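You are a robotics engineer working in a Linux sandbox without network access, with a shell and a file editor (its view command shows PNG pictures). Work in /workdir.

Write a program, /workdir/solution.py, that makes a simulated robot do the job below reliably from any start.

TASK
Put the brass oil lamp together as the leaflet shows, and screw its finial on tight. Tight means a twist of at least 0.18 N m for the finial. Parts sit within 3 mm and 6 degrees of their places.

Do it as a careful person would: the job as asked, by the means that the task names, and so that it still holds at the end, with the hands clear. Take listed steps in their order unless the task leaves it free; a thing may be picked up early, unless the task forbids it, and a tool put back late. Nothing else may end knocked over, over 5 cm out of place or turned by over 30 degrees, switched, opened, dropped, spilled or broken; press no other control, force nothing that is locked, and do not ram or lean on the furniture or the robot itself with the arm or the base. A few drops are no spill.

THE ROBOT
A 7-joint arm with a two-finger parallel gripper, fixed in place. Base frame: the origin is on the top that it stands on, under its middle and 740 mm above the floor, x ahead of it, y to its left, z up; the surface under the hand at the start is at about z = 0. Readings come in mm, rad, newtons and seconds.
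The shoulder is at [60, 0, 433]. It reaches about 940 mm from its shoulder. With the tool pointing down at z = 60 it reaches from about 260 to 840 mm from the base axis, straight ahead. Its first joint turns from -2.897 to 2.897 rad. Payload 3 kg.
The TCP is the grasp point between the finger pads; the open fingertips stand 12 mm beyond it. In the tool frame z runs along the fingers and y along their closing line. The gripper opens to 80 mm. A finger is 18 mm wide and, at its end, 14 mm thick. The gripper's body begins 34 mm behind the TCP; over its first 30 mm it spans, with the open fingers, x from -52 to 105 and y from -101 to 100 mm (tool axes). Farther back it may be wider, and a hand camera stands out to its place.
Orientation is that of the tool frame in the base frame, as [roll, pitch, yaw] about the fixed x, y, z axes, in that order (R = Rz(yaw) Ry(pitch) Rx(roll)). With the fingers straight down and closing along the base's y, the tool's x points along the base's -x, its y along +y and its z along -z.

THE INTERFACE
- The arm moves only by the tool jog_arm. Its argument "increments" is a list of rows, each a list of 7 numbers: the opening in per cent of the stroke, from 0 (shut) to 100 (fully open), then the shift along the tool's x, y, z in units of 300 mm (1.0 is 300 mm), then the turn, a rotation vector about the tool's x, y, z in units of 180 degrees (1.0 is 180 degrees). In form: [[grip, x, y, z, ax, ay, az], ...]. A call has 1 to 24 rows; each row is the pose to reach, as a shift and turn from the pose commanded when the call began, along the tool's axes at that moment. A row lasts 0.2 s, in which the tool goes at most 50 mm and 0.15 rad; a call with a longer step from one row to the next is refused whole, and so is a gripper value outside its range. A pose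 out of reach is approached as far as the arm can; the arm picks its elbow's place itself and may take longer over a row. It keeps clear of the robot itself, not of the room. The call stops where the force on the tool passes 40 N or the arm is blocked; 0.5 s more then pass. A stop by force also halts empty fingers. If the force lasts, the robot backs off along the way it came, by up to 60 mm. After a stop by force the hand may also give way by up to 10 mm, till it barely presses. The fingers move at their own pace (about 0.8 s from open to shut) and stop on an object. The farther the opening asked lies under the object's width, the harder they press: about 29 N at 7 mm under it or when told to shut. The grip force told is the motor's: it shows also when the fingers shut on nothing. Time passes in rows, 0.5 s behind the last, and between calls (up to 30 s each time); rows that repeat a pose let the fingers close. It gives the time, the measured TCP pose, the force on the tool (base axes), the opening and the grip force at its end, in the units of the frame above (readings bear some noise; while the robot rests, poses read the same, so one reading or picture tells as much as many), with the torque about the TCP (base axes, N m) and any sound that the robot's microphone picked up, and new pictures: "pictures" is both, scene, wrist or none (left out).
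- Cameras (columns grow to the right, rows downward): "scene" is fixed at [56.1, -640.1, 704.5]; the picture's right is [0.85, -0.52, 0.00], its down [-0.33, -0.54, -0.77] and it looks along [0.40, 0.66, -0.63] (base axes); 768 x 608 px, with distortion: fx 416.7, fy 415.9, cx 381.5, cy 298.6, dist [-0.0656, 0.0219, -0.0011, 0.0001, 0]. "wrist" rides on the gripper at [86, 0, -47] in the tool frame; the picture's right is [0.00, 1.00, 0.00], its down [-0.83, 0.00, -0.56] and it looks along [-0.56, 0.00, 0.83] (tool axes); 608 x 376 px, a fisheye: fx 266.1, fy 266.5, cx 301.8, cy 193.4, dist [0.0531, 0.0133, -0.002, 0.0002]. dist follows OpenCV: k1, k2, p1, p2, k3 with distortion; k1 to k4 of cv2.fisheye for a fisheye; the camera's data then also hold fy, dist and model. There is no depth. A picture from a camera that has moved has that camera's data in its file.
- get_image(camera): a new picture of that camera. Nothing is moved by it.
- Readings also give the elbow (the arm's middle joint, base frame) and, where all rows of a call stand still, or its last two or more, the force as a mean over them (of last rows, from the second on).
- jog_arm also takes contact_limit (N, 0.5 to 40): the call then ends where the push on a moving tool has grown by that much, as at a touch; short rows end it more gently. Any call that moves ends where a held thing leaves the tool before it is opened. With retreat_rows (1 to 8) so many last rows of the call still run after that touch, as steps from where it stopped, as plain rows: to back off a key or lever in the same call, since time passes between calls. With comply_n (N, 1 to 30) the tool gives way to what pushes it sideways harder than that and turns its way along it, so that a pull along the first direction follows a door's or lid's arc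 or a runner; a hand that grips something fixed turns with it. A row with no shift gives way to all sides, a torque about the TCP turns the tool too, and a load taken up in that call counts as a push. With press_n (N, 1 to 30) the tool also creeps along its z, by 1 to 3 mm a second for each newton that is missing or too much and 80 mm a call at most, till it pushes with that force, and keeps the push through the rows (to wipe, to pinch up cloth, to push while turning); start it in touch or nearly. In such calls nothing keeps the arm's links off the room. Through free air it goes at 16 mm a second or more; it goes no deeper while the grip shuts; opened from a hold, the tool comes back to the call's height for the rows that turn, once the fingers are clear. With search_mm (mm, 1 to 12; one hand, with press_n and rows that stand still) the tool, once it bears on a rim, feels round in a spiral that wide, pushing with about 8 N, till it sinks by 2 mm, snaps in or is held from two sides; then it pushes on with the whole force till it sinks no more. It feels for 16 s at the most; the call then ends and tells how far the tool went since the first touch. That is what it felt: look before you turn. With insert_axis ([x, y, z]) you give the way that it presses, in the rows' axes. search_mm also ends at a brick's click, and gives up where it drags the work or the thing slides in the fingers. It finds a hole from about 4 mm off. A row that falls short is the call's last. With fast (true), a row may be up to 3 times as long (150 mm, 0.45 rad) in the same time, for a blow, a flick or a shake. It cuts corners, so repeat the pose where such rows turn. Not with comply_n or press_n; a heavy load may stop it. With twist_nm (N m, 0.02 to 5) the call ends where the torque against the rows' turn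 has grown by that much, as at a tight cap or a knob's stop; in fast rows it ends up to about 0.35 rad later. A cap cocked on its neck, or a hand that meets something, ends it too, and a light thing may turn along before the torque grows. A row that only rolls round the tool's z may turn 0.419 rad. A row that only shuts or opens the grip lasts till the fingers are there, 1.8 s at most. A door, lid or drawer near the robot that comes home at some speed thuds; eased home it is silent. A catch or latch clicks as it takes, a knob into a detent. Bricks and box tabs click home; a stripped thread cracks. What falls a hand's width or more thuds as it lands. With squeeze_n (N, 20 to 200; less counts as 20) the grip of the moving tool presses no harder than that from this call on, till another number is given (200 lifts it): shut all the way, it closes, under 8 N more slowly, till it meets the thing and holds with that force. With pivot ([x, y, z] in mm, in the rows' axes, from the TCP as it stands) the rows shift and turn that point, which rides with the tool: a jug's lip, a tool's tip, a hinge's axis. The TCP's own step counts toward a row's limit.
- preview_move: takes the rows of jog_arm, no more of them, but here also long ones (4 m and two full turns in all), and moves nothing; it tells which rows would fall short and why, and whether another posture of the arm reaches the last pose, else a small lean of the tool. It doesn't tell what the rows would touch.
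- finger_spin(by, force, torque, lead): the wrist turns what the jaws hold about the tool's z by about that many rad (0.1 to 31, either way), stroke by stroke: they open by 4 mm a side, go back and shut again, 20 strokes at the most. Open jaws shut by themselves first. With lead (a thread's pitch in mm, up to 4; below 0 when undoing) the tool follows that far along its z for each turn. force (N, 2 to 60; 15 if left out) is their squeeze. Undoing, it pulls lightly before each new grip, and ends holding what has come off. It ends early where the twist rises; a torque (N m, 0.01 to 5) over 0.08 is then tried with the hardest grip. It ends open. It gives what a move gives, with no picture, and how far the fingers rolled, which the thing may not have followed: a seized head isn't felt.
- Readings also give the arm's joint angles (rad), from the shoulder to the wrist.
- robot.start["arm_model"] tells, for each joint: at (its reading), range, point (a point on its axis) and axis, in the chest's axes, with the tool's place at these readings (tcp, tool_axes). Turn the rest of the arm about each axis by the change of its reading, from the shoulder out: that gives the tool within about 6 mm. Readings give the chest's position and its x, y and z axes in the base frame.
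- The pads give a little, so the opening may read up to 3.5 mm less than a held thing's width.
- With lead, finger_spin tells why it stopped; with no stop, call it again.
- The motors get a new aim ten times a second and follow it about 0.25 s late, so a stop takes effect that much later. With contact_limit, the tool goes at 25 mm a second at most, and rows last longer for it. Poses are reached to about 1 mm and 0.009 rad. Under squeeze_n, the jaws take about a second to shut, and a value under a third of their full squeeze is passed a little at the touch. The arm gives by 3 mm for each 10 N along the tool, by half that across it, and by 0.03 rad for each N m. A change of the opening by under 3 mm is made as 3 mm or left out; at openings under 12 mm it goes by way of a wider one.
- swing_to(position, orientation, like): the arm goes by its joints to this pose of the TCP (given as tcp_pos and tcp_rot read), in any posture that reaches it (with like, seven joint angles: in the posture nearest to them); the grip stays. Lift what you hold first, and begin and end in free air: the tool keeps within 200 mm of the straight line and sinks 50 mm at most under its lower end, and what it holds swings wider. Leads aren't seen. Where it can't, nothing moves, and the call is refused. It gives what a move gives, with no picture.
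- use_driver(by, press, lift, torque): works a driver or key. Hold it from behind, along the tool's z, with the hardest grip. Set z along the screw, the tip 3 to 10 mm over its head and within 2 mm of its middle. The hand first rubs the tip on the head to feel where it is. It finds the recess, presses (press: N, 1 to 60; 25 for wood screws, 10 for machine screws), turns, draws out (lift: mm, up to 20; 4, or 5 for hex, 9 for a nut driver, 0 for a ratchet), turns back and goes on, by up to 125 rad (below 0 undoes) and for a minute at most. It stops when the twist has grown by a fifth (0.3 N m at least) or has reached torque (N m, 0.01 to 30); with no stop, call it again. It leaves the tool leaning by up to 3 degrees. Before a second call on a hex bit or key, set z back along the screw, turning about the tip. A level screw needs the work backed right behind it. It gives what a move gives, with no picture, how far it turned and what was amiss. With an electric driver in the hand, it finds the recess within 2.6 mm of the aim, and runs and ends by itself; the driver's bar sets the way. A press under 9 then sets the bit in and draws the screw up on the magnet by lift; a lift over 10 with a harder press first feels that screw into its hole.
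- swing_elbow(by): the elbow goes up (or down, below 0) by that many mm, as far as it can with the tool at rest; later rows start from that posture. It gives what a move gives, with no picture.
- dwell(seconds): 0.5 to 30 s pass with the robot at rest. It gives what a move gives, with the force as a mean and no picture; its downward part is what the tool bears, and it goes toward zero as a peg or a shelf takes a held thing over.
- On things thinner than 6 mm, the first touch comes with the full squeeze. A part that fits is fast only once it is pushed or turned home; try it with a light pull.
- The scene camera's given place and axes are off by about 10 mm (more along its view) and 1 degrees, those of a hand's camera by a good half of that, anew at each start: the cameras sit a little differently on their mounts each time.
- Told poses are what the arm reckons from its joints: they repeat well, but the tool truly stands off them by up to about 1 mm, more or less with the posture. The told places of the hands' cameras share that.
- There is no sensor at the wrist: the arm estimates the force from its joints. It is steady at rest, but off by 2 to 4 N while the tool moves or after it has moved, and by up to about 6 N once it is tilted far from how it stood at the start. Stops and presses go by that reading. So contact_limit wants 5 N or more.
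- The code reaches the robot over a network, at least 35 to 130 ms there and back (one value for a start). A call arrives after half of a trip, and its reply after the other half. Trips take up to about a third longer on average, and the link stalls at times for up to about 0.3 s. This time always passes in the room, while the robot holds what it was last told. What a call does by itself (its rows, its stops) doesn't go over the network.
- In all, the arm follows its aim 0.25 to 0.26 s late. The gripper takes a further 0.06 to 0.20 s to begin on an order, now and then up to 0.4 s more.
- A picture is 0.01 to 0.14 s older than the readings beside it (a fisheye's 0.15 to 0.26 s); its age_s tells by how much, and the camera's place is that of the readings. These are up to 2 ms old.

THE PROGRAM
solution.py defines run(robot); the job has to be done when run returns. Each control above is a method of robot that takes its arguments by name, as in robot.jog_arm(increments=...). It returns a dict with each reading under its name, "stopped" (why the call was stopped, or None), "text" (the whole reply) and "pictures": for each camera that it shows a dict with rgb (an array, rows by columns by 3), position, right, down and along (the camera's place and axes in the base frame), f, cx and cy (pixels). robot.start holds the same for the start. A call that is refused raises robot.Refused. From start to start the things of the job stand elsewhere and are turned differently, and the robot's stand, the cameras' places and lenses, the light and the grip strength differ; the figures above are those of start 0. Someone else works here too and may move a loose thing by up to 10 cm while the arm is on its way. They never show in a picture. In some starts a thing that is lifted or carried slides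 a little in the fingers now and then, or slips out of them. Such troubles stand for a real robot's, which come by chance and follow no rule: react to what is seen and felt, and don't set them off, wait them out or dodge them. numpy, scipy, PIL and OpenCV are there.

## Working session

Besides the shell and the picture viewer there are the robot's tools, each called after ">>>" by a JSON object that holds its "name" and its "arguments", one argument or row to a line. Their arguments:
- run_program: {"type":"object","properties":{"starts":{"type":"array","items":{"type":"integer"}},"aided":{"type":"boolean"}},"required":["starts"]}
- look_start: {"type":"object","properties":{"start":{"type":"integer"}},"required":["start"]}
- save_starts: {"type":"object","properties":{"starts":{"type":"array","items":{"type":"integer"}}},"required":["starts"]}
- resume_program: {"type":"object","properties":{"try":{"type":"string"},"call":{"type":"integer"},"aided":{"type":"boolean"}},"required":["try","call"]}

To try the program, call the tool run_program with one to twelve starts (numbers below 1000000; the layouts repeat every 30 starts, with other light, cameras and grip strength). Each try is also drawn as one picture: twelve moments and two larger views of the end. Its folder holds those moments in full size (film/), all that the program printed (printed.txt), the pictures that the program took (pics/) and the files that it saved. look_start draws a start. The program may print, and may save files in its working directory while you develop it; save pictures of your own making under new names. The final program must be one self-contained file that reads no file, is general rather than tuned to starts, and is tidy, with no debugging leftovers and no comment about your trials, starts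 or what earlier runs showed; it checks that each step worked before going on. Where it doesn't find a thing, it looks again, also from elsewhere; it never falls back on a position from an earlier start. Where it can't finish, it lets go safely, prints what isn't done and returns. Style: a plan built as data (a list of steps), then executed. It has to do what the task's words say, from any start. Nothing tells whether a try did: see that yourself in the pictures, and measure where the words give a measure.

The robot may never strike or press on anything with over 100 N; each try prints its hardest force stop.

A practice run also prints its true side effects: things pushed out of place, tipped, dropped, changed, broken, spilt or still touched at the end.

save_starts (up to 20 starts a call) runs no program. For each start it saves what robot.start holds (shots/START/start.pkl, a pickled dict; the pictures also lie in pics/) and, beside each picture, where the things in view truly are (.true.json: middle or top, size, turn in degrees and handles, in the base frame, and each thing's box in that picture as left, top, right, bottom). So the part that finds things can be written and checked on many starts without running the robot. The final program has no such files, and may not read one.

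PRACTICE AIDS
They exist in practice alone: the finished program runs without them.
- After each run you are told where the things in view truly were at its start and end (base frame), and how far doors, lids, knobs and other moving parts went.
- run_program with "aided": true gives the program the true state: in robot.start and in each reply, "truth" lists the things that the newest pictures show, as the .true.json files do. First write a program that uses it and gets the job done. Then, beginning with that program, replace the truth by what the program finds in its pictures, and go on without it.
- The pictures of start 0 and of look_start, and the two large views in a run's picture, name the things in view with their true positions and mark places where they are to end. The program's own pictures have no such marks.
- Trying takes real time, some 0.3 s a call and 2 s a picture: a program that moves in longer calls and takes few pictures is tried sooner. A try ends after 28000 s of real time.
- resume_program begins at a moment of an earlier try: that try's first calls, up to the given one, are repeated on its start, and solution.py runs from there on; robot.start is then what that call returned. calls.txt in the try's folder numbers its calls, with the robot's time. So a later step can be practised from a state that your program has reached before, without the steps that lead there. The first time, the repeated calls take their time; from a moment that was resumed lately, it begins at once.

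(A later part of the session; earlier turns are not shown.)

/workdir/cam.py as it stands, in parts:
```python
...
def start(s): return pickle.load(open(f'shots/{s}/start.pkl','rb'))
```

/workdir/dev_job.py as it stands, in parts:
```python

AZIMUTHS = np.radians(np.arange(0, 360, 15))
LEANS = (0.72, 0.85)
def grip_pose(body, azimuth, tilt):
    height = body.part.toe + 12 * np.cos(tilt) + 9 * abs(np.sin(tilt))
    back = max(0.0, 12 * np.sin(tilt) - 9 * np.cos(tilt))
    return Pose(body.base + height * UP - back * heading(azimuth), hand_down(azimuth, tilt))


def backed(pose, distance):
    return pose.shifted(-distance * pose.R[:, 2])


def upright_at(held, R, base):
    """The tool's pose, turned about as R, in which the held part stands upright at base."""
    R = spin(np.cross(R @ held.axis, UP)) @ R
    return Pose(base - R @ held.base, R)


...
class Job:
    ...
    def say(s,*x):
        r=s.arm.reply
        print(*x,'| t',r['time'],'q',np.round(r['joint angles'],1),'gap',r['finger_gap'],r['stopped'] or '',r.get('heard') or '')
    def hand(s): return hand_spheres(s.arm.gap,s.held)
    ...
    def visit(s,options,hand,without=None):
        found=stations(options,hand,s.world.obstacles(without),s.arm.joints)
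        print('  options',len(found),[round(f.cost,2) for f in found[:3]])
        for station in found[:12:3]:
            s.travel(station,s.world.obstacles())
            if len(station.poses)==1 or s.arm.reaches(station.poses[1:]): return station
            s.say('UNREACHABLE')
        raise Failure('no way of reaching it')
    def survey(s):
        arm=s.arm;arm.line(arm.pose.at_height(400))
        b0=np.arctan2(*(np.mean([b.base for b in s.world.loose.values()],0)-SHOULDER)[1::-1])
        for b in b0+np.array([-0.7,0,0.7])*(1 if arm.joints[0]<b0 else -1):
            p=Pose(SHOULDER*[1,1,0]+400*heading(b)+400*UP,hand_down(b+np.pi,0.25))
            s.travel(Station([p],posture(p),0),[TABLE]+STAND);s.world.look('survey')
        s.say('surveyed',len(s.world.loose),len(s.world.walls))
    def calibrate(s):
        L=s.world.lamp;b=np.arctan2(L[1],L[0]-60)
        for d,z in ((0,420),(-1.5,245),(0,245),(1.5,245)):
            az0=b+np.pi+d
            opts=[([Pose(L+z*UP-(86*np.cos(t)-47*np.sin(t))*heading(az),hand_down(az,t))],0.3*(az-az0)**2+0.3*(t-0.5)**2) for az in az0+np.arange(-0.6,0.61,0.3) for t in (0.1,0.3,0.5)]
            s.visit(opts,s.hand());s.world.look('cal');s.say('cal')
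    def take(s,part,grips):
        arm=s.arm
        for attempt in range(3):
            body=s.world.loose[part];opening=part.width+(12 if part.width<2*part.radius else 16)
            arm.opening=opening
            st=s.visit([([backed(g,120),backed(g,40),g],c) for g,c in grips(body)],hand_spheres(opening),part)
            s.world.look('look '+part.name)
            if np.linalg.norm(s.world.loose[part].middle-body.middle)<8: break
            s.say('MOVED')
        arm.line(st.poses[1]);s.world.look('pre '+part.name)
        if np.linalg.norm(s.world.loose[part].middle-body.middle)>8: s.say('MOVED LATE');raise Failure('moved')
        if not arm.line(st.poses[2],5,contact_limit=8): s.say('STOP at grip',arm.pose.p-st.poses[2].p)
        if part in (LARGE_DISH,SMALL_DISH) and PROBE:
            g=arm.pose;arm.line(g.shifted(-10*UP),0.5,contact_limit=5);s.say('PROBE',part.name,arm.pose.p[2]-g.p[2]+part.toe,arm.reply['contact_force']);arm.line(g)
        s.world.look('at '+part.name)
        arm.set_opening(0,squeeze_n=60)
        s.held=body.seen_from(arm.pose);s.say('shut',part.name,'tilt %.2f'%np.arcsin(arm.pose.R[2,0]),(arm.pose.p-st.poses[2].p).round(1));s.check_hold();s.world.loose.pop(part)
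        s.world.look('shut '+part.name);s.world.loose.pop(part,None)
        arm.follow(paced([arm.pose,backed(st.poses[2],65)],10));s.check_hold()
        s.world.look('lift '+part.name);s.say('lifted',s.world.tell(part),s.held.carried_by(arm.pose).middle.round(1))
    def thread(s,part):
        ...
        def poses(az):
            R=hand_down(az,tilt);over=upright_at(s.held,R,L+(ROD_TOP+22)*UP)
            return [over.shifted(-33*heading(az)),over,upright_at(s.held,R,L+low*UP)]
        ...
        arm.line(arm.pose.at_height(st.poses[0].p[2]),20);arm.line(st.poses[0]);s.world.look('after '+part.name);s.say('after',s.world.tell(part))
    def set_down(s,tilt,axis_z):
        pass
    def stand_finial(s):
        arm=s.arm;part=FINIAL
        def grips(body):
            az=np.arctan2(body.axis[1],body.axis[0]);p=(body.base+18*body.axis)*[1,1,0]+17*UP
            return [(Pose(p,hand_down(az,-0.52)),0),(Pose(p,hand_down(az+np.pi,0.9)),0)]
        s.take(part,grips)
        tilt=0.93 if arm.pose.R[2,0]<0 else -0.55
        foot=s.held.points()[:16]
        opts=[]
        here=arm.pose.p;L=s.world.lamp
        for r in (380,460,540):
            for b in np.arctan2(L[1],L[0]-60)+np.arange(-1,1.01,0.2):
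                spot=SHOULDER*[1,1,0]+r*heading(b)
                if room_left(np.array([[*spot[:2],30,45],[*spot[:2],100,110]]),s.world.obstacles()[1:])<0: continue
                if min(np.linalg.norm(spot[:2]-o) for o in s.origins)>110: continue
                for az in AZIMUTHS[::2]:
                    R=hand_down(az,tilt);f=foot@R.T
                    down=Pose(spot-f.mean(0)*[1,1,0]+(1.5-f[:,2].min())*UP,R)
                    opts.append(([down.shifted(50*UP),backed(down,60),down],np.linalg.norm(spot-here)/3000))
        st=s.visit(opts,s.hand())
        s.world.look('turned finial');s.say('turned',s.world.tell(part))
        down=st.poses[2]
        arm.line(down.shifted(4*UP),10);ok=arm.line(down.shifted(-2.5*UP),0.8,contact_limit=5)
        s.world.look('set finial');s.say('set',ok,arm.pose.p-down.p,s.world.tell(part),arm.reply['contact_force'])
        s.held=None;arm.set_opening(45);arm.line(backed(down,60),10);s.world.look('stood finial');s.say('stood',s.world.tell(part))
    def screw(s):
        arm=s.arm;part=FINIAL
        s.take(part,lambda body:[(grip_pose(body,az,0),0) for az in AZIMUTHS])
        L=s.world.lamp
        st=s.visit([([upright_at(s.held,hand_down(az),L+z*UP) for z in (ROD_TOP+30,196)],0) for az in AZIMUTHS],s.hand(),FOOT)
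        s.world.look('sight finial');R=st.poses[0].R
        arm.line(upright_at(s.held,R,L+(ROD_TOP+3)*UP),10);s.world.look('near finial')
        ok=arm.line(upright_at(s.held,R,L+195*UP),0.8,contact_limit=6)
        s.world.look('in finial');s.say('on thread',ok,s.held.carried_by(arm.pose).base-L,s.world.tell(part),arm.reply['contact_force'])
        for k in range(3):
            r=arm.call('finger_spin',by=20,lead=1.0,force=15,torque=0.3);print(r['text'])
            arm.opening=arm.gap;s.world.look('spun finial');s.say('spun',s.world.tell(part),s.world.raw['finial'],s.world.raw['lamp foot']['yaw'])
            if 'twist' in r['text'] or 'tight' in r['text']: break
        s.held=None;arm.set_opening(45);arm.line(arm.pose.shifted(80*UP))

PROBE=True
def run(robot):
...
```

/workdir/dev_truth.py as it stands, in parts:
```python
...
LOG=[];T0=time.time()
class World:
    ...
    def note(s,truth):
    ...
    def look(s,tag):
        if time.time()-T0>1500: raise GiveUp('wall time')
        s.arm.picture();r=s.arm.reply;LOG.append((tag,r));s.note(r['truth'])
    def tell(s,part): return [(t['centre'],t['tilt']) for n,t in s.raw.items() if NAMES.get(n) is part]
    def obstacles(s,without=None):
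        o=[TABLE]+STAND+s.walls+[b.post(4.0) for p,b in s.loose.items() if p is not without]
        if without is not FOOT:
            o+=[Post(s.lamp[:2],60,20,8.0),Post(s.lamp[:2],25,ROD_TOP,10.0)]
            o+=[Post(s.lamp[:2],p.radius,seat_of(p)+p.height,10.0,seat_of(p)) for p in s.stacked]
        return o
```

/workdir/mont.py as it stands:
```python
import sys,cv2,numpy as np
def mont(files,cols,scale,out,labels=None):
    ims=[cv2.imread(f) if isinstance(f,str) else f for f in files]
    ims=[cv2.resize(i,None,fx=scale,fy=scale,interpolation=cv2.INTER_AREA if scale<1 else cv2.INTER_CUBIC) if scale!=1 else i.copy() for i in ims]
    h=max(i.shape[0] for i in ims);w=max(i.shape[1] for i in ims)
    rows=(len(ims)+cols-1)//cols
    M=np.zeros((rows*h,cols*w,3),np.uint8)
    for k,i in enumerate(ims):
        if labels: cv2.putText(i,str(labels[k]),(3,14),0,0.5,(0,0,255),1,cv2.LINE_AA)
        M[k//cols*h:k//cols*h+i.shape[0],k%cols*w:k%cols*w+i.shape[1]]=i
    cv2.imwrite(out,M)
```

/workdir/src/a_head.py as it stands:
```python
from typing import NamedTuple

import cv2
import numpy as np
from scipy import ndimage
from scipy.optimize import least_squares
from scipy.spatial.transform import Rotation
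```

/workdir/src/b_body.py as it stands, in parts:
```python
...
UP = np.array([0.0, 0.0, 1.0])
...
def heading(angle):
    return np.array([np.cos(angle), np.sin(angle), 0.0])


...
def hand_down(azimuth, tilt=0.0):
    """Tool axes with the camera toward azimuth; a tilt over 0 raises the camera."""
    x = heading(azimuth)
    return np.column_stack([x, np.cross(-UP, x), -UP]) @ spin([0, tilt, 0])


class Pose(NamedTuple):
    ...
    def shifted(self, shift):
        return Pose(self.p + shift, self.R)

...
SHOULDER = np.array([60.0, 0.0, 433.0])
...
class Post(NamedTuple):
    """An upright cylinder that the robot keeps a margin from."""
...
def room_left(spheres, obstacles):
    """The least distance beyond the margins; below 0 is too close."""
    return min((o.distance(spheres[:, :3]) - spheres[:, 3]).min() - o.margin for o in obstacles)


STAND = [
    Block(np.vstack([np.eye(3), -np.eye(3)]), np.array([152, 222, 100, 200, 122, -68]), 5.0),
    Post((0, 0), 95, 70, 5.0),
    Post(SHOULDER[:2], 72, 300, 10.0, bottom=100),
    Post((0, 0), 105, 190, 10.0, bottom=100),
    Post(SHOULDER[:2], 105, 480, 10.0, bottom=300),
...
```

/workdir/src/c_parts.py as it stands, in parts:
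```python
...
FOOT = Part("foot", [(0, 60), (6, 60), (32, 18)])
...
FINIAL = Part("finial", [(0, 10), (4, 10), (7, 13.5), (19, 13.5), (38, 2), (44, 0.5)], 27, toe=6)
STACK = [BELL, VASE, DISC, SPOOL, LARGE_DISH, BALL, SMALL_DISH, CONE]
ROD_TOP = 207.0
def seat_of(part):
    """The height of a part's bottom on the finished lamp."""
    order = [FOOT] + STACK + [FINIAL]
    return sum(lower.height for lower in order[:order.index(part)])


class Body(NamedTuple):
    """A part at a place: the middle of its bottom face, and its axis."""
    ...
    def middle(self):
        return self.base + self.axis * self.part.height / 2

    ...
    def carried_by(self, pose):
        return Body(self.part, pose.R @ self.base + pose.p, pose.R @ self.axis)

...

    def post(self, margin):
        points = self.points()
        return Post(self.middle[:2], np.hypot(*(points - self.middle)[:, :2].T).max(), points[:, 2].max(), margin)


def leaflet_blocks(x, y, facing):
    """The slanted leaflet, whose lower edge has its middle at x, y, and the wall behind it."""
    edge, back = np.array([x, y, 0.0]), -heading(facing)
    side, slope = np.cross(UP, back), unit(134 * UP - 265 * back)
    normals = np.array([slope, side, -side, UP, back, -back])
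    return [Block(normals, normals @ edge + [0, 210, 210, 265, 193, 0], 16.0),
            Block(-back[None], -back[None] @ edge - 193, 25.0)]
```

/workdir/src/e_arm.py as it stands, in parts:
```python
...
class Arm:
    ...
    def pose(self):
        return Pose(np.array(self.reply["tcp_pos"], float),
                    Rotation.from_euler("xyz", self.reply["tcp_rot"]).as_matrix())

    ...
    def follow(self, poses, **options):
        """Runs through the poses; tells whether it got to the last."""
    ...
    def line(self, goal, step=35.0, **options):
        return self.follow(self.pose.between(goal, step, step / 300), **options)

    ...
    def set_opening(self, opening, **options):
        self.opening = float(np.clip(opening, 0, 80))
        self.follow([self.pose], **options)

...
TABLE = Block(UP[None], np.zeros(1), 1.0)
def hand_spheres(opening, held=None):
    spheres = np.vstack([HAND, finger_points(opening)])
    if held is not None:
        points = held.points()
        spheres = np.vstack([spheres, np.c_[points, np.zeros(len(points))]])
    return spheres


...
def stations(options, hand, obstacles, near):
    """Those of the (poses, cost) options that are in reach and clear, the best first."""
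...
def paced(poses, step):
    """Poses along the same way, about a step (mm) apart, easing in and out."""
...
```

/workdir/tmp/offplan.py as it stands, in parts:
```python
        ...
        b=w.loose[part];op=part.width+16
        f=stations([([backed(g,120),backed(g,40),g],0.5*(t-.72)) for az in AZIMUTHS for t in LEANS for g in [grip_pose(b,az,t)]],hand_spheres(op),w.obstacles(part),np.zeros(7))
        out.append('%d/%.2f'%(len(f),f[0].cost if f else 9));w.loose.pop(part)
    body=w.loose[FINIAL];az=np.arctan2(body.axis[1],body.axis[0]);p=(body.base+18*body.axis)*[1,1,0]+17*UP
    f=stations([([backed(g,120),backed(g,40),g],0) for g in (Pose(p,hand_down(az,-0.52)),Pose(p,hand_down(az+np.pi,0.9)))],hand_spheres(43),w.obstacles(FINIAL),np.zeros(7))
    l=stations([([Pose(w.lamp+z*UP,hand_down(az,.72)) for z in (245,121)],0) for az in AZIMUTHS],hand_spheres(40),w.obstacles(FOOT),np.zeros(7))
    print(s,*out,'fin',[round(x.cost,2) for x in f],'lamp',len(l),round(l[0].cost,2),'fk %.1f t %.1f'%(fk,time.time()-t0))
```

```bash
cd /workdir; python3 - <<'E'
s=open('src/c_parts.py').read()
old=s[s.index("    def post(self, margin):"):s.index("def leaflet_blocks")]
new='''    def posts(self, margin):
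        """Upright cylinders that hold the body: its wide part and what stands over that."""
        points = self.points()
        spread = np.hypot(*(points - self.middle)[:, :2].T)
        shoulder = points[spread > 0.7 * spread.max(), 2].max()
        over = spread[points[:, 2] >= shoulder + 1]
        posts = [Post(self.middle[:2], spread.max(), shoulder, margin, points[:, 2].min())]
        return posts + [Post(self.middle[:2], over.max() + 3, points[:, 2].max(), margin, shoulder)] if len(over) else posts


'''
s=s.replace(old,new)
open('src/c_parts.py','w').write(s)
s=open('dev_truth.py').read()
s=s[:s.index("        o=[TABLE]")]+'''        o=[TABLE]+STAND+s.walls+[q for p,b in s.loose.items() if p is not without for q in b.posts(3.0)]
        if without is not FOOT:
            o+=Body(FOOT,s.lamp).posts(5.0)+[Post(s.lamp[:2],40,22,3.0),Post(s.lamp[:2],5,ROD_TOP,10.0)]
            o+=[q for p in s.stacked for q in Body(p,s.lamp+seat_of(p)*UP).posts(8.0)]
        return o
'''
open('dev_truth.py','w').write(s)
s=open('dev_job.py').read()
s=s.replace("AZIMUTHS = np.radians(np.arange(0, 360, 15))","AZIMUTHS = np.radians(np.arange(0, 360, 10))")
s=s.replace("def upright_at(",'''def approaches(grips):
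    return [([g.shifted(120 * way), g.shifted(40 * way), g], cost + extra) for g, cost in grips
            for way, extra in ((-g.R[:, 2], 0.0), (UP, 0.01))]


def upright_at(''')
s=s.replace("s.visit([([backed(g,120),backed(g,40),g],c) for g,c in grips(body)],","s.visit(approaches(grips(body)),")
s=s.replace("arm.follow(paced([arm.pose,backed(st.poses[2],65)],10))","arm.follow(paced([arm.pose,st.poses[1].shifted(0.6*(st.poses[1].p-st.poses[2].p))],10))")
s=s.replace("for az in AZIMUTHS[::2]:","for az in AZIMUTHS[::3]:")
open('dev_job.py','w').write(s)
s=open('tmp/offplan.py').read()
s=s.replace("[([backed(g,120),backed(g,40),g],0.5*(t-.72)) for az in AZIMUTHS for t in LEANS for g in [grip_pose(b,az,t)]]","approaches([(grip_pose(b,az,t),0.5*(t-.72)) for az in AZIMUTHS for t in LEANS])")
s=s.replace("[([backed(g,120),backed(g,40),g],0) for g in (Pose(p,hand_down(az,-0.52)),Pose(p,hand_down(az+np.pi,0.9)))]","approaches([(g,0) for g in (Pose(p,hand_down(az,-0.52)),Pose(p,hand_down(az+np.pi,0.9)))])").replace("round(x.cost,2)","float(round(x.cost,2))")
open('tmp/offplan.py','w').write(s)
E
cat src/a_head.py src/b_body.py src/c_parts.py src/e_arm.py dev_truth.py dev_job.py > solution.py; timeout 550 python3 tmp/offplan.py
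```

```text
0 70/0.00 20/0.41 73/0.03 74/0.00 17/0.00 65/0.00 83/0.02 82/0.00 fin [0.03, 0.04, 0.22, 0.23] lamp 28 0.0 fk 0.6 t 7.3
1 92/0.00 30/0.00 69/0.02 6/0.00 36/0.05 10/0.08 2/0.00 74/0.04 fin [] lamp 27 0.0 fk 0.7 t 5.8
2 0/9.00 78/0.01 16/0.18 101/0.00 47/0.01 13/0.00 30/0.01 56/0.07 fin [] lamp 22 0.0 fk 1.3 t 4.5
3 22/0.00 106/0.00 6/0.04 10/0.00 46/0.00 64/0.00 66/0.09 20/0.00 fin [0.04, 0.08, 0.28, 0.29] lamp 21 0.03 fk 0.6 t 5.4
4 56/0.02 84/0.02 9/0.08 92/0.00 81/0.01 40/0.00 49/0.02 72/0.00 fin [] lamp 28 0.0 fk 0.3 t 5.7
5 62/0.02 83/0.00 68/0.00 24/0.00 70/0.02 10/0.02 51/0.00 56/0.16 fin [0.1, 0.18] lamp 28 0.0 fk 0.6 t 7.7
6 21/0.08 78/0.00 33/0.11 10/0.00 74/0.00 24/0.00 78/0.00 92/0.00 fin [] lamp 28 0.0 fk 0.6 t 7.9
7 6/0.02 42/0.00 81/0.01 44/0.00 23/0.04 17/0.02 77/0.00 51/0.00 fin [0.0, 0.01, 0.23, 0.25] lamp 26 0.0 fk 0.7 t 4.8
8 52/0.05 29/0.00 84/0.00 99/0.01 70/0.00 108/0.00 54/0.02 19/0.01 fin [] lamp 29 0.0 fk 0.5 t 7.8
9 19/0.11 21/0.12 15/0.01 41/0.01 66/0.00 52/0.02 55/0.06 76/0.01 fin [] lamp 27 0.0 fk 0.7 t 7.9
10 46/0.07 85/0.00 79/0.00 28/0.09 95/0.00 38/0.00 106/0.00 112/0.00 fin [] lamp 30 0.0 fk 0.5 t 9.1
11 28/0.03 87/0.02 47/0.00 51/0.00 70/0.02 76/0.00 41/0.00 4/0.46 fin [] lamp 28 0.0 fk 1.0 t 5.0
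12 55/0.04 54/0.09 66/0.00 76/0.00 72/0.02 96/0.00 65/0.00 28/0.00 fin [] lamp 28 0.0 fk 0.5 t 6.6
13 25/0.03 92/0.01 59/0.00 36/0.04 70/0.03 83/0.02 63/0.00 70/0.00 fin [0.02, 0.03, 0.34] lamp 27 0.0 fk 0.4 t 5.8
14 79/0.03 0/9.00 62/0.05 12/0.00 44/0.00 93/0.00 101/0.00 87/0.00 fin [0.01, 0.02] lamp 30 0.0 fk 0.5 t 5.8
15 72/0.00 54/0.01 53/0.08 4/0.01 59/0.00 36/0.00 28/0.04 89/0.00 fin [] lamp 30 0.0 fk 0.4 t 4.8
16 26/0.02 41/0.11 4/0.06 72/0.00 71/0.00 28/0.02 40/0.01 17/0.02 fin [0.01, 0.02, 0.04, 0.08] lamp 29 0.0 fk 0.4 t 5.5
17 12/0.15 73/0.07 47/0.02 36/0.00 55/0.00 78/0.00 76/0.02 99/0.00 fin [0.01, 0.02, 0.03, 0.04] lamp 27 0.0 fk 0.3 t 8.0
18 92/0.00 50/0.12 65/0.07 30/0.01 78/0.02 61/0.02 58/0.00 53/0.00 fin [0.26, 0.27] lamp 29 0.0 fk 0.7 t 7.4
19 42/0.00 58/0.13 38/0.00 70/0.00 65/0.00 67/0.01 46/0.16 16/0.02 fin [] lamp 30 0.0 fk 1.0 t 8.1
20 91/0.00 29/0.04 112/0.00 43/0.00 107/0.00 45/0.03 47/0.03 110/0.00 fin [0.03, 0.22] lamp 29 0.0 fk 0.4 t 10.2
21 75/0.00 50/0.00 97/0.00 16/0.00 80/0.00 64/0.00 62/0.01 102/0.00 fin [] lamp 28 0.0 fk 0.4 t 8.8
22 29/0.01 103/0.00 82/0.00 61/0.05 99/0.00 47/0.17 41/0.04 69/0.00 fin [0.04, 0.05, 0.22, 0.23] lamp 30 0.0 fk 0.5 t 9.6
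23 47/0.07 74/0.05 24/0.00 82/0.00 8/0.23 114/0.00 59/0.00 37/0.00 fin [] lamp 28 0.0 fk 0.7 t 5.7
24 12/0.00 2/0.08 28/0.02 52/0.04 16/0.00 18/0.08 51/0.00 45/0.00 fin [0.08, 0.09, 0.25, 0.26] lamp 30 0.0 fk 0.2 t 3.7
25 33/0.11 44/0.00 65/0.01 49/0.05 74/0.00 22/0.00 74/0.04 62/0.00 fin [] lamp 28 0.0 fk 0.5 t 4.7
26 11/0.12 93/0.00 58/0.00 46/0.00 86/0.00 58/0.00 94/0.00 109/0.00 fin [] lamp 22 0.01 fk 1.1 t 5.6
27 34/0.06 56/0.13 42/0.00 90/0.02 82/0.00 77/0.03 90/0.00 112/0.00 fin [] lamp 27 0.0 fk 0.7 t 8.8
28 27/0.03 69/0.02 11/0.19 71/0.00 95/0.00 82/0.00 65/0.09 43/0.00 fin [0.0, 0.01, 0.12, 0.13] lamp 28 0.0 fk 0.9 t 7.7
29 56/0.02 69/0.08 58/0.05 65/0.01 29/0.01 26/0.39 60/0.00 68/0.00 fin [0.02, 0.03] lamp 28 0.0 fk 0.5 t 6.0
```

>>> {"name": "run_program", "arguments": {
  "starts": [13],
  "aided": true
}}

```text
start 13: the program ran to its end; ended at 376 s after 229 calls; force stops 0; side effects: none; picture: runs/012_start13/film.png
truly, at the start (base frame, mm): lamp foot middle [385.0, 160.0, 103.0], turned 104.0 degrees; bell piece middle [292.0, 46.0, 9.0], turned -132.0 degrees; vase piece middle [544.0, 333.0, 15.0], turned 83.0 degrees; disc piece middle [358.0, -18.0, 6.0], turned -153.0 degrees; spool piece middle [661.0, 253.0, 12.0], turned 114.0 degrees; large oil dish middle [219.0, -175.0, 13.0], turned -124.0 degrees; ball piece middle [522.0, 432.0, 10.0], turned -142.0 degrees; small oil dish middle [595.0, 149.0, 11.0], turned 116.0 degrees; cone piece middle [461.0, 49.0, 6.0], turned -167.0 degrees; finial middle [676.0, 186.0, 14.0], turned -41.0 degrees
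truly, at the end (base frame, mm): lamp foot middle [384.0, 161.0, 103.0], turned 103.0 degrees; bell piece middle [384.0, 161.0, 41.0], turned -93.0 degrees; vase piece middle [384.0, 160.0, 65.0], turned 12.0 degrees; disc piece middle [385.0, 161.0, 86.0], turned -123.0 degrees; large oil dish middle [384.0, 161.0, 129.0], turned -44.0 degrees; ball piece middle [384.0, 161.0, 152.0], turned 129.0 degrees; small oil dish middle [384.0, 161.0, 173.0], turned 85.0 degrees; cone piece middle [384.0, 161.0, 190.0], turned -77.0 degrees; finial middle [676.0, 186.0, 14.0], turned -41.0 degrees; leaflet middle [645.0, -61.0, 133.0], turned -134.0 degrees
np.float64(0.0), np.float64(0.0), np.float64(0.0)]
sight [([409.0, 183.0, 240.0], 0)] [409.  182.5 239.5] | t 277.7 q [ 0.7  0.3 -0.1  2.2 -0.1  1.4 -0.1] gap 29.5  
in True low 142.5 142.3 [([384.0, 161.0, 152.0], 0)] [1.5, -0.9, -0.2] | t 289.0 q [ 0.7  0.4 -0.1  2.3 -0.1  1.1 -0.1] gap 29.5  
open | t 290.3 q [ 0.7  0.4 -0.1  2.3 -0.1  1.1 -0.1] gap 42.5  
after [([384.0, 161.0, 152.0], 0)] | t 294.0 q [ 0.7  0.3 -0.1  2.2 -0.1  1.4 -0.1] gap 42.5  
  options 14 [np.float64(0.0), np.float64(0.0), np.float64(0.0)]
STOP at grip [0.20792025 1.92276974 2.9438692 ] | t 303.2 q [ 0.6  1.  -0.2  1.6 -0.4  1.1 -0.5] gap 34.5 stopped in row 10: the force on the tool changed by as much as was asked; the commanded pose now lies on the row's line, as far along as the tool got 
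PROBE small dish 8.0 [-2.2, 1.2, 1.3] | t 304.8 q [ 0.6  1.  -0.2  1.6 -0.4  1.1 -0.5] gap 34.5 stopped in row 5: the force on the tool changed by as much as was asked; the commanded pose now lies on the row's line, as far along as the tool got 
shut small dish tilt 0.72 [0.2 1.9 2.9] | t 307.9 q [ 0.6  1.  -0.2  1.6 -0.4  1.1 -0.5] gap 21.8  
lifted [([609.0, 187.0, 56.0], 0)] [609.4 186.8  55.9] | t 312.1 q [ 0.6  1.  -0.2  1.5 -0.4  1.2 -0.5] gap 21.8  
  options 26 [np.float64(0.0), np.float64(0.0), np.float64(0.0)]
sight [([408.0, 183.0, 239.0], 0)] [408.7 182.9 239.3] | t 317.3 q [ 0.6  0.3 -0.1  2.2 -0.1  1.4 -0.1] gap 21.8  
in True low 162.5 163.2 [([384.0, 161.0, 174.0], 0)] [2.1, -2.5, -1.1] | t 327.9 q [ 0.6  0.3 -0.1  2.3 -0.1  1.2 -0.1] gap 21.8  
open | t 329.4 q [ 0.6  0.3 -0.1  2.3 -0.1  1.2 -0.1] gap 33.7  
after [([384.0, 161.0, 173.0], 0)] | t 332.9 q [ 0.6  0.3 -0.1  2.2 -0.1  1.4 -0.1] gap 33.7  
  options 5 [np.float64(0.02), np.float64(0.07), np.float64(0.26)]
shut cone tilt 0.72 [ 0.2 -0.2 -0.7] | t 347.1 q [ 0.2  0.8 -0.2  2.2  1.2  0.9  0.1] gap 29.3  
lifted [([460.0, 50.0, 71.0], 0)] [460.5  49.5  71.1] | t 351.2 q [ 0.2  0.6 -0.3  2.3  1.1  1.   0.2] gap 29.3  
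  options 27 [np.float64(0.0), np.float64(0.0), np.float64(0.0)]
sight [([414.0, 171.0, 235.0], 0)] [414.7 171.7 234.9] | t 361.4 q [ 0.6  0.3 -0.2  2.2  0.1  1.4  0. ] gap 29.3  
in True low 184.5 184.0 [([384.0, 161.0, 190.0], 1)] [3.0, -4.3, 1.2] | t 371.1 q [ 0.6  0.3 -0.2  2.3  0.1  1.2  0. ] gap 29.0  
open | t 372.8 q [ 0.6  0.3 -0.2  2.3  0.1  1.2 -0. ] gap 42.0  
after [([384.0, 161.0, 190.0], 0)] | t 376.1 q [ 0.6  0.3 -0.2  2.2  0.1  1.4  0. ] gap 42.0  
  options 0 []
END no way of reaching it
```

```bash
cd /workdir; sed 's/np.float64//g' runs/012_start13/printed.txt | cut -c1-200 | head -80
```

```text
surveyed 9 2 | t 12.0 q [ 0.1 -0.3 -0.5  2.4 -0.1  1.3  0.1] gap 80.1  
  options 15 [(0.0), (0.01), (0.03)]
cal | t 15.8 q [ 0.5 -0.1 -0.1  2.1 -0.   1.6  0. ] gap 80.1  
  options 15 [(0.06), (0.09), (0.1)]
cal | t 19.6 q [ 0.4  0.  -0.2  2.6  0.5  0.9  0.5] gap 80.1  
  options 15 [(0.0), (0.01), (0.03)]
cal | t 23.3 q [ 0.6  0.2 -0.1  2.3  0.   1.1 -0. ] gap 80.1  
  options 15 [(0.06), (0.09), (0.1)]
cal | t 27.3 q [ 0.7  0.   0.   2.6 -0.5  0.9 -0.6] gap 80.1  
  options 25 [(0.03), (0.04), (0.05)]
shut bell tilt 0.72 [ 0.8 -0.3 -0.9] | t 41.1 q [ 0.3  0.7 -0.1  2.5  0.5  0.7 -0.2] gap 38.9  
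lifted [([332.0, 39.0, 58.0], 0)] [332.2  39.7  58.2] | t 45.2 q [ 0.3  0.6 -0.2  2.5  0.4  0.8 -0.1] gap 38.9  
  options 27 [(0.0), (0.0), (0.0)]
sight [([413.0, 177.0, 238.0], 0)] [412.7 177.  238.4] | t 52.3 q [ 0.6  0.3 -0.1  2.2 -0.   1.4 -0.1] gap 38.9  
in True low 102.0 101.8 [([384.0, 161.0, 111.0], 0)] [1.0, -0.1, -2.1] | t 65.2 q [ 0.6  0.5 -0.1  2.3  0.   1.1 -0.1] gap 38.9  
open | t 66.5 q [ 0.6  0.5 -0.1  2.3  0.   1.1 -0.1] gap 51.9  
after [([384.0, 161.0, 41.0], 0)] | t 70.6 q [ 0.6  0.3 -0.1  2.2 -0.   1.4 -0. ] gap 51.9  
  options 92 [(0.01), (0.01), (0.01)]
shut vase tilt 0.72 [ 0.3  0.1 -0.1] | t 83.8 q [ 0.8  1.  -0.1  1.6 -0.7  1.  -0.6] gap 35.4  
lifted [([530.0, 372.0, 63.0], 0)] [529.6 372.4  62.7] | t 87.9 q [ 0.9  1.  -0.   1.6 -0.7  1.1 -0.6] gap 35.4  
  options 27 [(0.0), (0.0), (0.0)]
sight [([409.0, 182.0, 245.0], 0)] [409.2 182.6 244.8] | t 94.2 q [ 0.6  0.3 -0.1  2.2 -0.1  1.4 -0.1] gap 35.4  
in True low 102.0 102.4 [([384.0, 160.0, 118.0], 0)] [0.6, -0.2, -2.4] | t 107.3 q [ 0.6  0.5 -0.1  2.3 -0.1  1.  -0.1] gap 35.4  
open | t 108.6 q [ 0.6  0.5 -0.1  2.3 -0.1  1.  -0.1] gap 48.4  
after [([384.0, 160.0, 65.0], 0)] | t 112.7 q [ 0.6  0.3 -0.1  2.2 -0.1  1.4 -0.1] gap 48.4  
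  options 39 [(0.0), (0.0), (0.0)]
shut disc tilt 0.72 [ 0.1 -0.1  0.4] | t 124.8 q [ 0.3  0.8 -0.2  2.4  0.3  0.8 -0.2] gap 45.1  
lifted [([400.0, -19.0, 54.0], 0)] [400.  -18.4  53.4] | t 129.0 q [ 0.3  0.7 -0.3  2.3  0.2  0.9 -0.2] gap 45.1  
  options 27 [(0.0), (0.0), (0.0)]
sight [([412.0, 177.0, 236.0], 0)] [411.2 177.1 236. ] | t 135.0 q [ 0.6  0.3 -0.1  2.2 -0.   1.4 -0. ] gap 45.1  
in True low 101.0 100.6 [([385.0, 161.0, 107.0], 0)] [0.4, 0.5, -2.4] | t 148.1 q [ 0.6  0.5 -0.1  2.3  0.   1.1 -0.1] gap 45.1  
open | t 149.4 q [ 0.6  0.5 -0.1  2.3  0.   1.1 -0.1] gap 58.3  
after [([385.0, 161.0, 86.0], 0)] | t 153.7 q [ 0.6  0.3 -0.1  2.2 -0.   1.4 -0. ] gap 58.3  
  options 36 [(0.04), (0.04), (0.04)]
shut spool tilt 0.72 [0.2 0.5 0.6] | t 166.5 q [ 0.7  1.1 -0.2  1.5 -0.9  0.8 -0.8] gap 23.3  
lifted [([640.0, 290.0, 59.0], 0)] [640. 289.  59.] | t 170.6 q [ 0.7  1.  -0.1  1.6 -0.8  0.9 -0.8] gap 23.3  
  options 27 [(0.0), (0.0), (0.0)]
sight [([405.0, 186.0, 241.0], 1)] [404.5 186.1 240.6] | t 176.9 q [ 0.7  0.3 -0.1  2.2 -0.2  1.3 -0.2] gap 23.3  
in True low 101.0 101.0 [([384.0, 161.0, 113.0], 1)] [-2.4, -2.9, 0.2] | t 189.9 q [ 0.7  0.5 -0.1  2.3 -0.2  1.  -0.2] gap 23.3  
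open | t 191.2 q [ 0.7  0.5 -0.1  2.3 -0.2  1.  -0.2] gap 36.3  
after [([384.0, 161.0, 104.0], 0)] | t 195.5 q [ 0.7  0.3 -0.1  2.2 -0.2  1.3 -0.2] gap 36.3  
  options 63 [(0.03), (0.03), (0.03)]
PROBE large dish 8.600000000000001 [1.1, 0.6, 0.8] | t 209.2 q [-0.2  0.8 -0.4  2.5  0.7  0.8 -0.5] gap 33.2 stopped in row 5: the force on the tool changed by as much as was asked; the commanded pose
shut large dish tilt 0.72 [-0.3  0.6 -1.1] | t 212.3 q [-0.2  0.8 -0.4  2.5  0.7  0.8 -0.5] gap 21.6  
lifted [([246.0, -208.0, 62.0], 0)] [ 246.  -207.8   62.3] | t 216.5 q [-0.2  0.7 -0.5  2.5  0.5  0.9 -0.4] gap 21.6  
  options 27 [(0.0), (0.0), (0.0)]
sight [([412.0, 177.0, 241.0], 0)] [412.3 177.2 241.5] | t 225.3 q [ 0.6  0.3 -0.1  2.2  0.   1.4 -0.1] gap 21.6  
in True low 116.5 116.9 [([384.0, 161.0, 130.0], 0)] [-0.3, -0.8, -4.0] | t 237.8 q [ 0.6  0.5 -0.1  2.3  0.   1.1 -0.1] gap 21.6  
open | t 239.1 q [ 0.6  0.5 -0.1  2.3  0.   1.1 -0.1] gap 33.7  
after [([384.0, 161.0, 129.0], 0)] | t 243.1 q [ 0.6  0.3 -0.1  2.2  0.   1.4 -0.1] gap 33.7  
  options 82 [(0.02), (0.02), (0.02)]
MOVED LATE | t 251.5 q [ 1.   1.  -0.   1.5 -0.8  1.  -0.7] gap 45.5  
FAILURE moved
[([589.0, 431.0, 10.0], 0)]
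  options 74 [(0.05), (0.06), (0.06)]
shut ball tilt 0.72 [-0.2 -0.4  0. ] | t 264.8 q [ 0.9  1.2 -0.1  1.4 -0.9  0.8 -0.8] gap 29.5  
lifted [([557.0, 458.0, 58.0], 0)] [557.3 459.   57.5] | t 268.9 q [ 0.9  1.  -0.1  1.5 -0.9  0.9 -0.8] gap 29.5  
  options 28 [(0.0), (0.0), (0.0)]
sight [([409.0, 183.0, 240.0], 0)] [409.  182.5 239.5] | t 277.7 q [ 0.7  0.3 -0.1  2.2 -0.1  1.4 -0.1] gap 29.5  
in True low 142.5 142.3 [([384.0, 161.0, 152.0], 0)] [1.5, -0.9, -0.2] | t 289.0 q [ 0.7  0.4 -0.1  2.3 -0.1  1.1 -0.1] gap 29.5  
open | t 290.3 q [ 0.7  0.4 -0.1  2.3 -0.1  1.1 -0.1] gap 42.5  
after [([384.0, 161.0, 152.0], 0)] | t 294.0 q [ 0.7  0.3 -0.1  2.2 -0.1  1.4 -0.1] gap 42.5  
  options 14 [(0.0), (0.0), (0.0)]
STOP at grip [0.20792025 1.92276974 2.9438692 ] | t 303.2 q [ 0.6  1.  -0.2  1.6 -0.4  1.1 -0.5] gap 34.5 stopped in row 10: the force on the tool changed by as much as was asked; the commanded pose n
PROBE small dish 8.0 [-2.2, 1.2, 1.3] | t 304.8 q [ 0.6  1.  -0.2  1.6 -0.4  1.1 -0.5] gap 34.5 stopped in row 5: the force on the tool changed by as much as was asked; the commanded pose now lies on 
shut small dish tilt 0.72 [0.2 1.9 2.9] | t 307.9 q [ 0.6  1.  -0.2  1.6 -0.4  1.1 -0.5] gap 21.8  
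lifted [([609.0, 187.0, 56.0], 0)] [609.4 186.8  55.9] | t 312.1 q [ 0.6  1.  -0.2  1.5 -0.4  1.2 -0.5] gap 21.8  
  options 26 [(0.0), (0.0), (0.0)]
sight [([408.0, 183.0, 239.0], 0)] [408.7 182.9 239.3] | t 317.3 q [ 0.6  0.3 -0.1  2.2 -0.1  1.4 -0.1] gap 21.8  
in True low 162.5 163.2 [([384.0, 161.0, 174.0], 0)] [2.1, -2.5, -1.1] | t 327.9 q [ 0.6  0.3 -0.1  2.3 -0.1  1.2 -0.1] gap 21.8  
open | t 329.4 q [ 0.6  0.3 -0.1  2.3 -0.1  1.2 -0.1] gap 33.7  
after [([384.0, 161.0, 173.0], 0)] | t 332.9 q [ 0.6  0.3 -0.1  2.2 -0.1  1.4 -0.1] gap 33.7  
  options 5 [(0.02), (0.07), (0.26)]
shut cone tilt 0.72 [ 0.2 -0.2 -0.7] | t 347.1 q [ 0.2  0.8 -0.2  2.2  1.2  0.9  0.1] gap 29.3  
lifted [([460.0, 50.0, 71.0], 0)] [460.5  49.5  71.1] | t 351.2 q [ 0.2  0.6 -0.3  2.3  1.1  1.   0.2] gap 29.3  
  options 27 [(0.0), (0.0), (0.0)]
sight [([414.0, 171.0, 235.0], 0)] [414.7 171.7 234.9] | t 361.4 q [ 0.6  0.3 -0.2  2.2  0.1  1.4  0. ] gap 29.3  
in True low 184.5 184.0 [([384.0, 161.0, 190.0], 1)] [3.0, -4.3, 1.2] | t 371.1 q [ 0.6  0.3 -0.2  2.3  0.1  1.2  0. ] gap 29.0  
open | t 372.8 q [ 0.6  0.3 -0.2  2.3  0.1  1.2 -0. ] gap 42.0  
after [([384.0, 161.0, 190.0], 0)] | t 376.1 q [ 0.6  0.3 -0.2  2.2  0.1  1.4  0. ] gap 42.0  
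```

View /workdir/runs/012_start13/film.png

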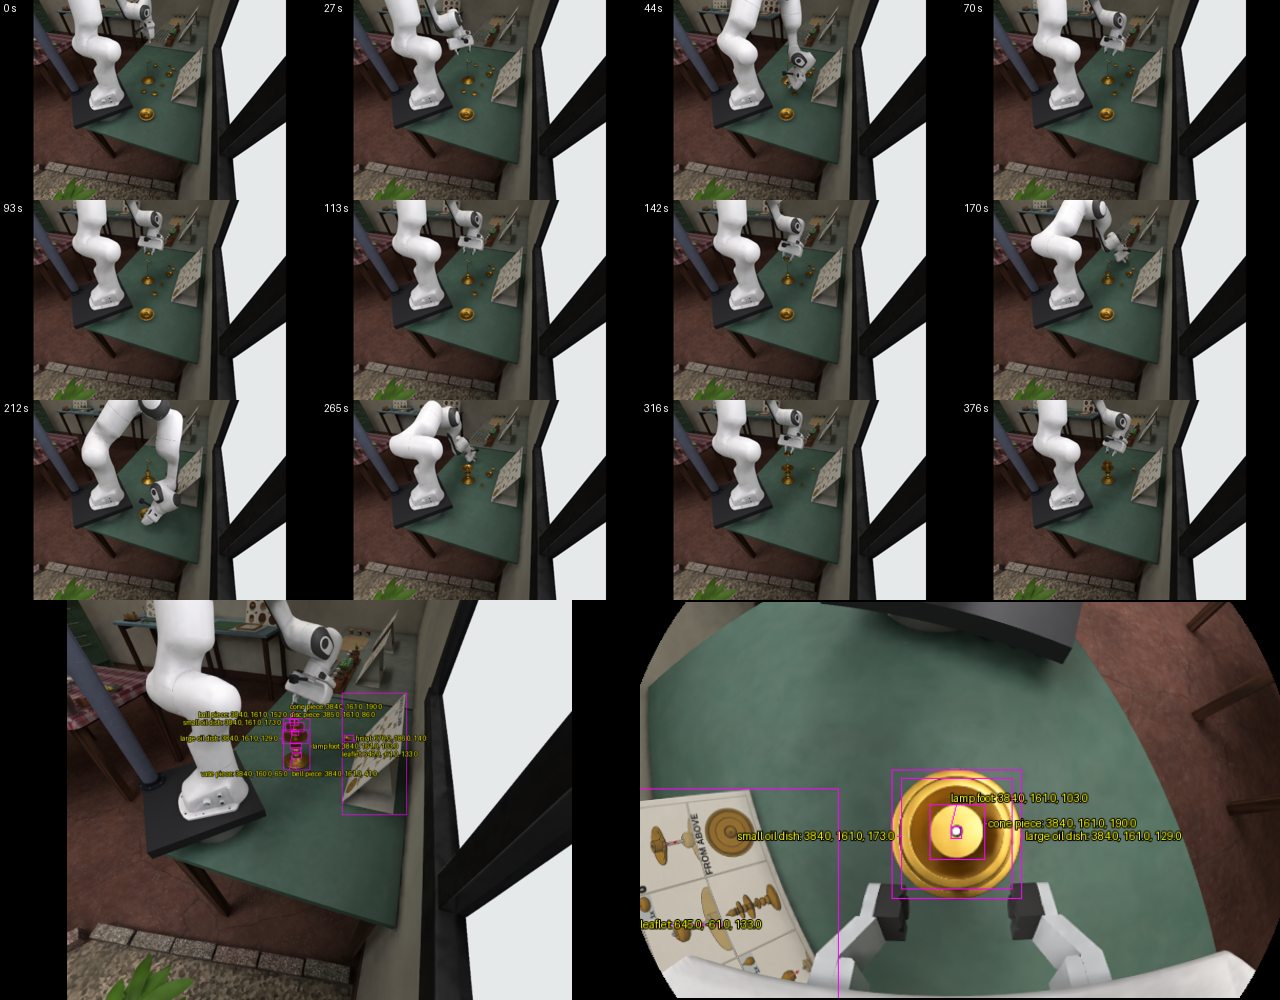

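```bash
cd /workdir; python3 - <<'E'
s=open('dev_job.py').read()
old=s[s.index("    def set_down(s,tilt,axis_z):"):s.index("    def screw(s):")]
new='''    def lying_grips(s,body,upright_only=False):
        az=np.arctan2(body.axis[1],body.axis[0]);p=(body.base+14*body.axis)*[1,1,0]
        G=[(Pose(p+4*body.axis+17*UP,hand_down(a,t)),c) for a,t,c in ((az,-0.52,0),(az+np.pi,0.9,0),(az,-0.4,0.1),(az+np.pi,0.75,0.1))]
        if not upright_only: G+=[(Pose(p+17*UP,hand_down(a,t)),0.6) for a in (az,az+np.pi) for t in (-0.45,-0.2,0,0.25,0.5,0.75)]
        return G
    def stand_finial(s):
        arm=s.arm;part=FINIAL
        for attempt in range(3):
            if s.world.loose[part].axis[2]>0.9: return
            s.take(part,s.lying_grips)
            tilt=np.arcsin(arm.pose.R[2,0])
            ends=[t for t in (0.93,-0.55) if (hand_down(0,t)@s.held.axis)[2]>np.cos(0.3)]
            tilt=ends[0] if ends else tilt
            pts=s.held.points()
            opts=[]
            here=arm.pose.p;L=s.world.lamp
            for r in (380,460,540):
                for b in np.arctan2(L[1],L[0]-60)+np.arange(-1,1.01,0.2):
                    spot=SHOULDER*[1,1,0]+r*heading(b)
                    if room_left(np.array([[*spot[:2],30,45],[*spot[:2],100,110]]),s.world.obstacles()[1:])<0: continue
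                    if min(np.linalg.norm(spot[:2]-o) for o in s.origins)>110: continue
                    for az in AZIMUTHS[::3]:
                        R=hand_down(az,tilt)
                        down=Pose(spot-(R@s.held.middle)*[1,1,0]+(1.5-(pts@R.T)[:,2].min())*UP,R)
                        c=np.linalg.norm(spot-here)/3000
                        if not ends:
                            f=stations(approaches(s.lying_grips(s.held.carried_by(down),True))[:4:2],hand_spheres(43),s.world.obstacles(),arm.joints)
                            if not f: continue
                            c+=f[0].cost
                        opts.append(([down.shifted(50*UP),backed(down,60),down],c))
            st=s.visit(opts,s.hand())
            s.world.look('turned finial');s.say('turned',tilt,s.world.tell(part))
            down=st.poses[2]
            arm.line(down.shifted(4*UP),10);ok=arm.line(down.shifted(-2.5*UP),0.8,contact_limit=5)
            s.world.look('set finial');s.say('set',ok,arm.pose.p-down.p,s.world.tell(part),arm.reply['contact_force'])
            s.held=None;arm.set_opening(45);arm.line(backed(down,60),10);s.world.look('stood finial');s.say('stood',s.world.tell(part))
'''
s=s.replace(old,new)
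s=s[:s.index("PROBE=True")]+'''PROBE=False
def run(robot):
    j=Job(robot)
    try:
        if robot.start['time']>0:
            L=pickle.load(open('/workdir/runs/012_start13/log.pkl','rb'))
            for k,(t,r) in enumerate(L):
                j.world.note(r['truth'])
                if k==2: j.origins=[b.base[:2] for b in j.world.loose.values()]
            j.world.stacked=STACK;j.arm.opening=j.arm.gap;j.world.look('x')
        else:
          j.survey();j.origins=[b.base[:2] for b in j.world.loose.values()];j.calibrate()
          for part in STACK:
            for attempt in range(3):
                try: j.thread(part);break
                except Failure as e:
                    print('FAILURE',e)
                    if j.held is not None: raise
                    j.arm.opening=60;j.arm.line(backed(j.arm.pose,60));j.world.look('lost');print(j.world.tell(part))
                    if part not in j.world.loose or j.world.loose[part].axis[2]<0.9: raise
        j.stand_finial();j.screw()
    except (Failure,GiveUp) as e: print('END',e)
    finally: pickle.dump(LOG,open('log.pkl','wb'))
'''
s=s.replace("[round(f.cost,2) for f in found[:3]]","[float(round(f.cost,2)) for f in found[:3]]")
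open('dev_job.py','w').write(s)
s=open('src/c_parts.py').read()
s=s.replace("toe=9)","toe=10.5)").replace("toe=8)","toe=12)")
open('src/c_parts.py','w').write(s)
E
cat src/a_head.py src/b_body.py src/c_parts.py src/e_arm.py dev_truth.py dev_job.py > solution.py; tail -3 runs/012_start13/calls.txt
```

```text
227 374.3 s jog_arm
228 375.3 s jog_arm
229 376.1 s jog_arm
```

>>> {"name": "resume_program", "arguments": {
  "try": "012_start13",
  "call": 229,
  "aided": true
}}

```text
start 13: the program ran to its end; ended at 455 s after 50 calls; force stops 0; side effects: none; picture: runs/013_start13/film.png
truly, at the start (base frame, mm): lamp foot middle [385.0, 160.0, 103.0], turned 104.0 degrees; bell piece middle [292.0, 46.0, 9.0], turned -132.0 degrees; vase piece middle [544.0, 333.0, 15.0], turned 83.0 degrees; disc piece middle [358.0, -18.0, 6.0], turned -153.0 degrees; spool piece middle [661.0, 253.0, 12.0], turned 114.0 degrees; large oil dish middle [219.0, -175.0, 13.0], turned -124.0 degrees; ball piece middle [522.0, 432.0, 10.0], turned -142.0 degrees; small oil dish middle [595.0, 149.0, 11.0], turned 116.0 degrees; cone piece middle [461.0, 49.0, 6.0], turned -167.0 degrees; finial middle [676.0, 186.0, 14.0], turned -41.0 degrees
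truly, at the end (base frame, mm): lamp foot middle [384.0, 161.0, 103.0], turned 103.0 degrees; bell piece middle [384.0, 161.0, 41.0], turned -93.0 degrees; vase piece middle [384.0, 160.0, 65.0], turned 12.0 degrees; disc piece middle [385.0, 161.0, 86.0], turned -123.0 degrees; spool piece middle [384.0, 161.0, 104.0], turned 45.0 degrees; large oil dish middle [384.0, 161.0, 129.0], turned -44.0 degrees; ball piece middle [384.0, 161.0, 152.0], turned 129.0 degrees; small oil dish middle [384.0, 161.0, 173.0], turned 85.0 degrees; cone piece middle [384.0, 161.0, 190.0], turned -77.0 degrees; finial middle [545.0, 260.0, 11.0], turned -50.0 degrees; leaflet middle [645.0, -61.0, 133.0], turned -134.0 degrees
  options 12 [0.6, 0.6, 0.6]
shut finial tilt 0.25 [-0.3 -0.2 -0.9] | t 388.3 q [ 0.4  1.1 -0.2  1.5  0.5  0.8  0.6] gap 26.4  
lifted [([688.0, 175.0, 77.0], 90)] [688.5 175.7  77.3] | t 392.4 q [ 0.4  0.9 -0.2  1.6  0.5  0.8  0.6] gap 26.4  
  options 15 [0.07, 0.07, 0.08]
turned 0.24999999999999997 [([543.0, 240.0, 64.0], 90)] | t 397.3 q [ 0.6  0.7 -0.1  2.1  0.8  0.5  0.8] gap 26.4  
set False [ 0.41563472  0.20351661 -0.89986593] [([544.0, 240.0, 14.0], 90)] [-0.4, -2.6, 0.2] | t 403.0 q [ 0.6  0.9 -0.1  2.   0.8  0.4  0.8] gap 26.4  
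stood [([547.0, 242.0, 14.0], 90)] | t 407.5 q [ 0.6  0.7 -0.1  2.1  0.8  0.5  0.8] gap 44.4  
  options 21 [0.06, 0.07, 0.08]
shut finial tilt 0.90 [-0.   0.4  0.1] | t 419.7 q [ 0.5  1.3 -0.   1.1  0.   1.6 -0. ] gap 43.8  
lifted [([545.0, 241.0, 77.0], 90)] [546.5 242.   77.6] | t 423.8 q [ 0.5  1.1 -0.1  1.3  0.   1.7 -0. ] gap 43.8  
  options 16 [0.04, 0.04, 0.04]
turned -0.55 [([543.0, 240.0, 73.0], 89)] | t 435.1 q [-0.2  0.8  0.5  2.1  0.3  0.5 -2.1] gap 43.8  
set True [-0.32794696 -0.74869151 -2.66712267] [([543.0, 239.0, 20.0], 89)] [1.0, 0.7, -0.9] | t 440.5 q [-0.2  1.   0.5  2.   0.2  0.5 -2.2] gap 43.8  
stood [([543.0, 238.0, 13.0], 90)] | t 445.1 q [-0.2  0.8  0.5  2.   0.3  0.6 -2.2] gap 44.9  
  options 31 [0.0, 0.01, 0.04]
STOP at grip [ 5.0601523 -9.1286692 17.7      ] | t 452.2 q [-0.2  0.9  0.5  2.   0.2  0.5 -2.1] gap 41.8 stopped in row 6: the force on the tool changed by as much as was asked; the commanded pose now lies on the row's line, as far along as the tool got 
shut finial tilt -0.52 [ 5.3 -8.9 18.1] | t 454.6 q [-0.2  0.9  0.5  2.   0.2  0.5 -2.1] gap 0.0  
LOST finial [546.2 232.5  35.1] | t 454.6 q [-0.2  0.9  0.5  2.   0.2  0.5 -2.1] gap 0.0  
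END it slipped out
```

```bash
cd /workdir; cat > tmp/show.py <<'E'
import sys,pickle;sys.path.insert(0,'/workdir')
from mont import mont
L=pickle.load(open(f'/workdir/runs/{sys.argv[1]}/log.pkl','rb'))
sel=eval(sys.argv[2]) if len(sys.argv)>2 else range(len(L))
sel=[i for i in sel if i<len(L)]
mont([L[i][1]['pictures']['wrist']['rgb'][...,::-1].copy() for i in sel],int(sys.argv[3]) if len(sys.argv)>3 else 4,float(sys.argv[4]) if len(sys.argv)>4 else 0.65,'/workdir/tmp/m.png',['%d %s'%(i,L[i][0]) for i in sel])
E
python3 tmp/show.py 013_start13 'range(1,21)'; python3 -c "
import pickle
for t,r in pickle.load(open('runs/013_start13/log.pkl','rb')): print(t,[(x['centre'],x['yaw'],x['tilt']) for x in r['truth'] if x['name']=='finial'],r['tcp_rot'])"
```

```text
x [([676.0, 186.0, 14.0], -41.0, 90)] [3.136, -0.726, -2.789]
look finial [([676.0, 186.0, 14.0], -41.0, 90)] [3.134, -0.249, 2.424]
pre finial [([676.0, 186.0, 14.0], -41.0, 90)] [-3.138, -0.249, 2.421]
at finial [([676.0, 186.0, 14.0], -41.0, 90)] [-3.138, -0.25, 2.429]
shut finial [([676.0, 186.0, 14.0], 77.0, 90)] [3.142, -0.25, 2.43]
lift finial [([688.0, 175.0, 77.0], 79.0, 90)] [3.142, -0.25, 2.431]
turned finial [([543.0, 240.0, 64.0], 18.0, 90)] [-3.14, -0.251, 2.093]
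set finial [([544.0, 240.0, 14.0], 24.0, 90)] [-3.14, -0.251, 2.093]
stood finial [([547.0, 242.0, 14.0], 29.0, 90)] [-3.14, -0.251, 2.093]
look finial [([547.0, 242.0, 14.0], 29.0, 90)] [3.14, -0.902, -2.637]
pre finial [([547.0, 242.0, 14.0], 29.0, 90)] [3.14, -0.899, -2.628]
at finial [([546.0, 241.0, 13.0], 29.0, 90)] [3.14, -0.899, -2.637]
shut finial [([546.0, 241.0, 13.0], 29.0, 90)] [3.14, -0.899, -2.637]
lift finial [([545.0, 241.0, 77.0], 29.0, 90)] [3.14, -0.901, -2.637]
turned finial [([543.0, 240.0, 73.0], -60.0, 89)] [-3.139, 0.555, -1.044]
set finial [([543.0, 239.0, 20.0], -60.0, 89)] [-3.14, 0.555, -1.042]
stood finial [([543.0, 238.0, 13.0], -59.0, 90)] [3.138, 0.55, -1.047]
look finial [([543.0, 238.0, 13.0], -59.0, 90)] [3.14, 0.518, -1.033]
pre finial [([543.0, 238.0, 13.0], -59.0, 90)] [3.14, 0.518, -1.033]
at finial [([545.0, 240.0, 13.0], -59.0, 97)] [3.14, 0.518, -1.033]
```

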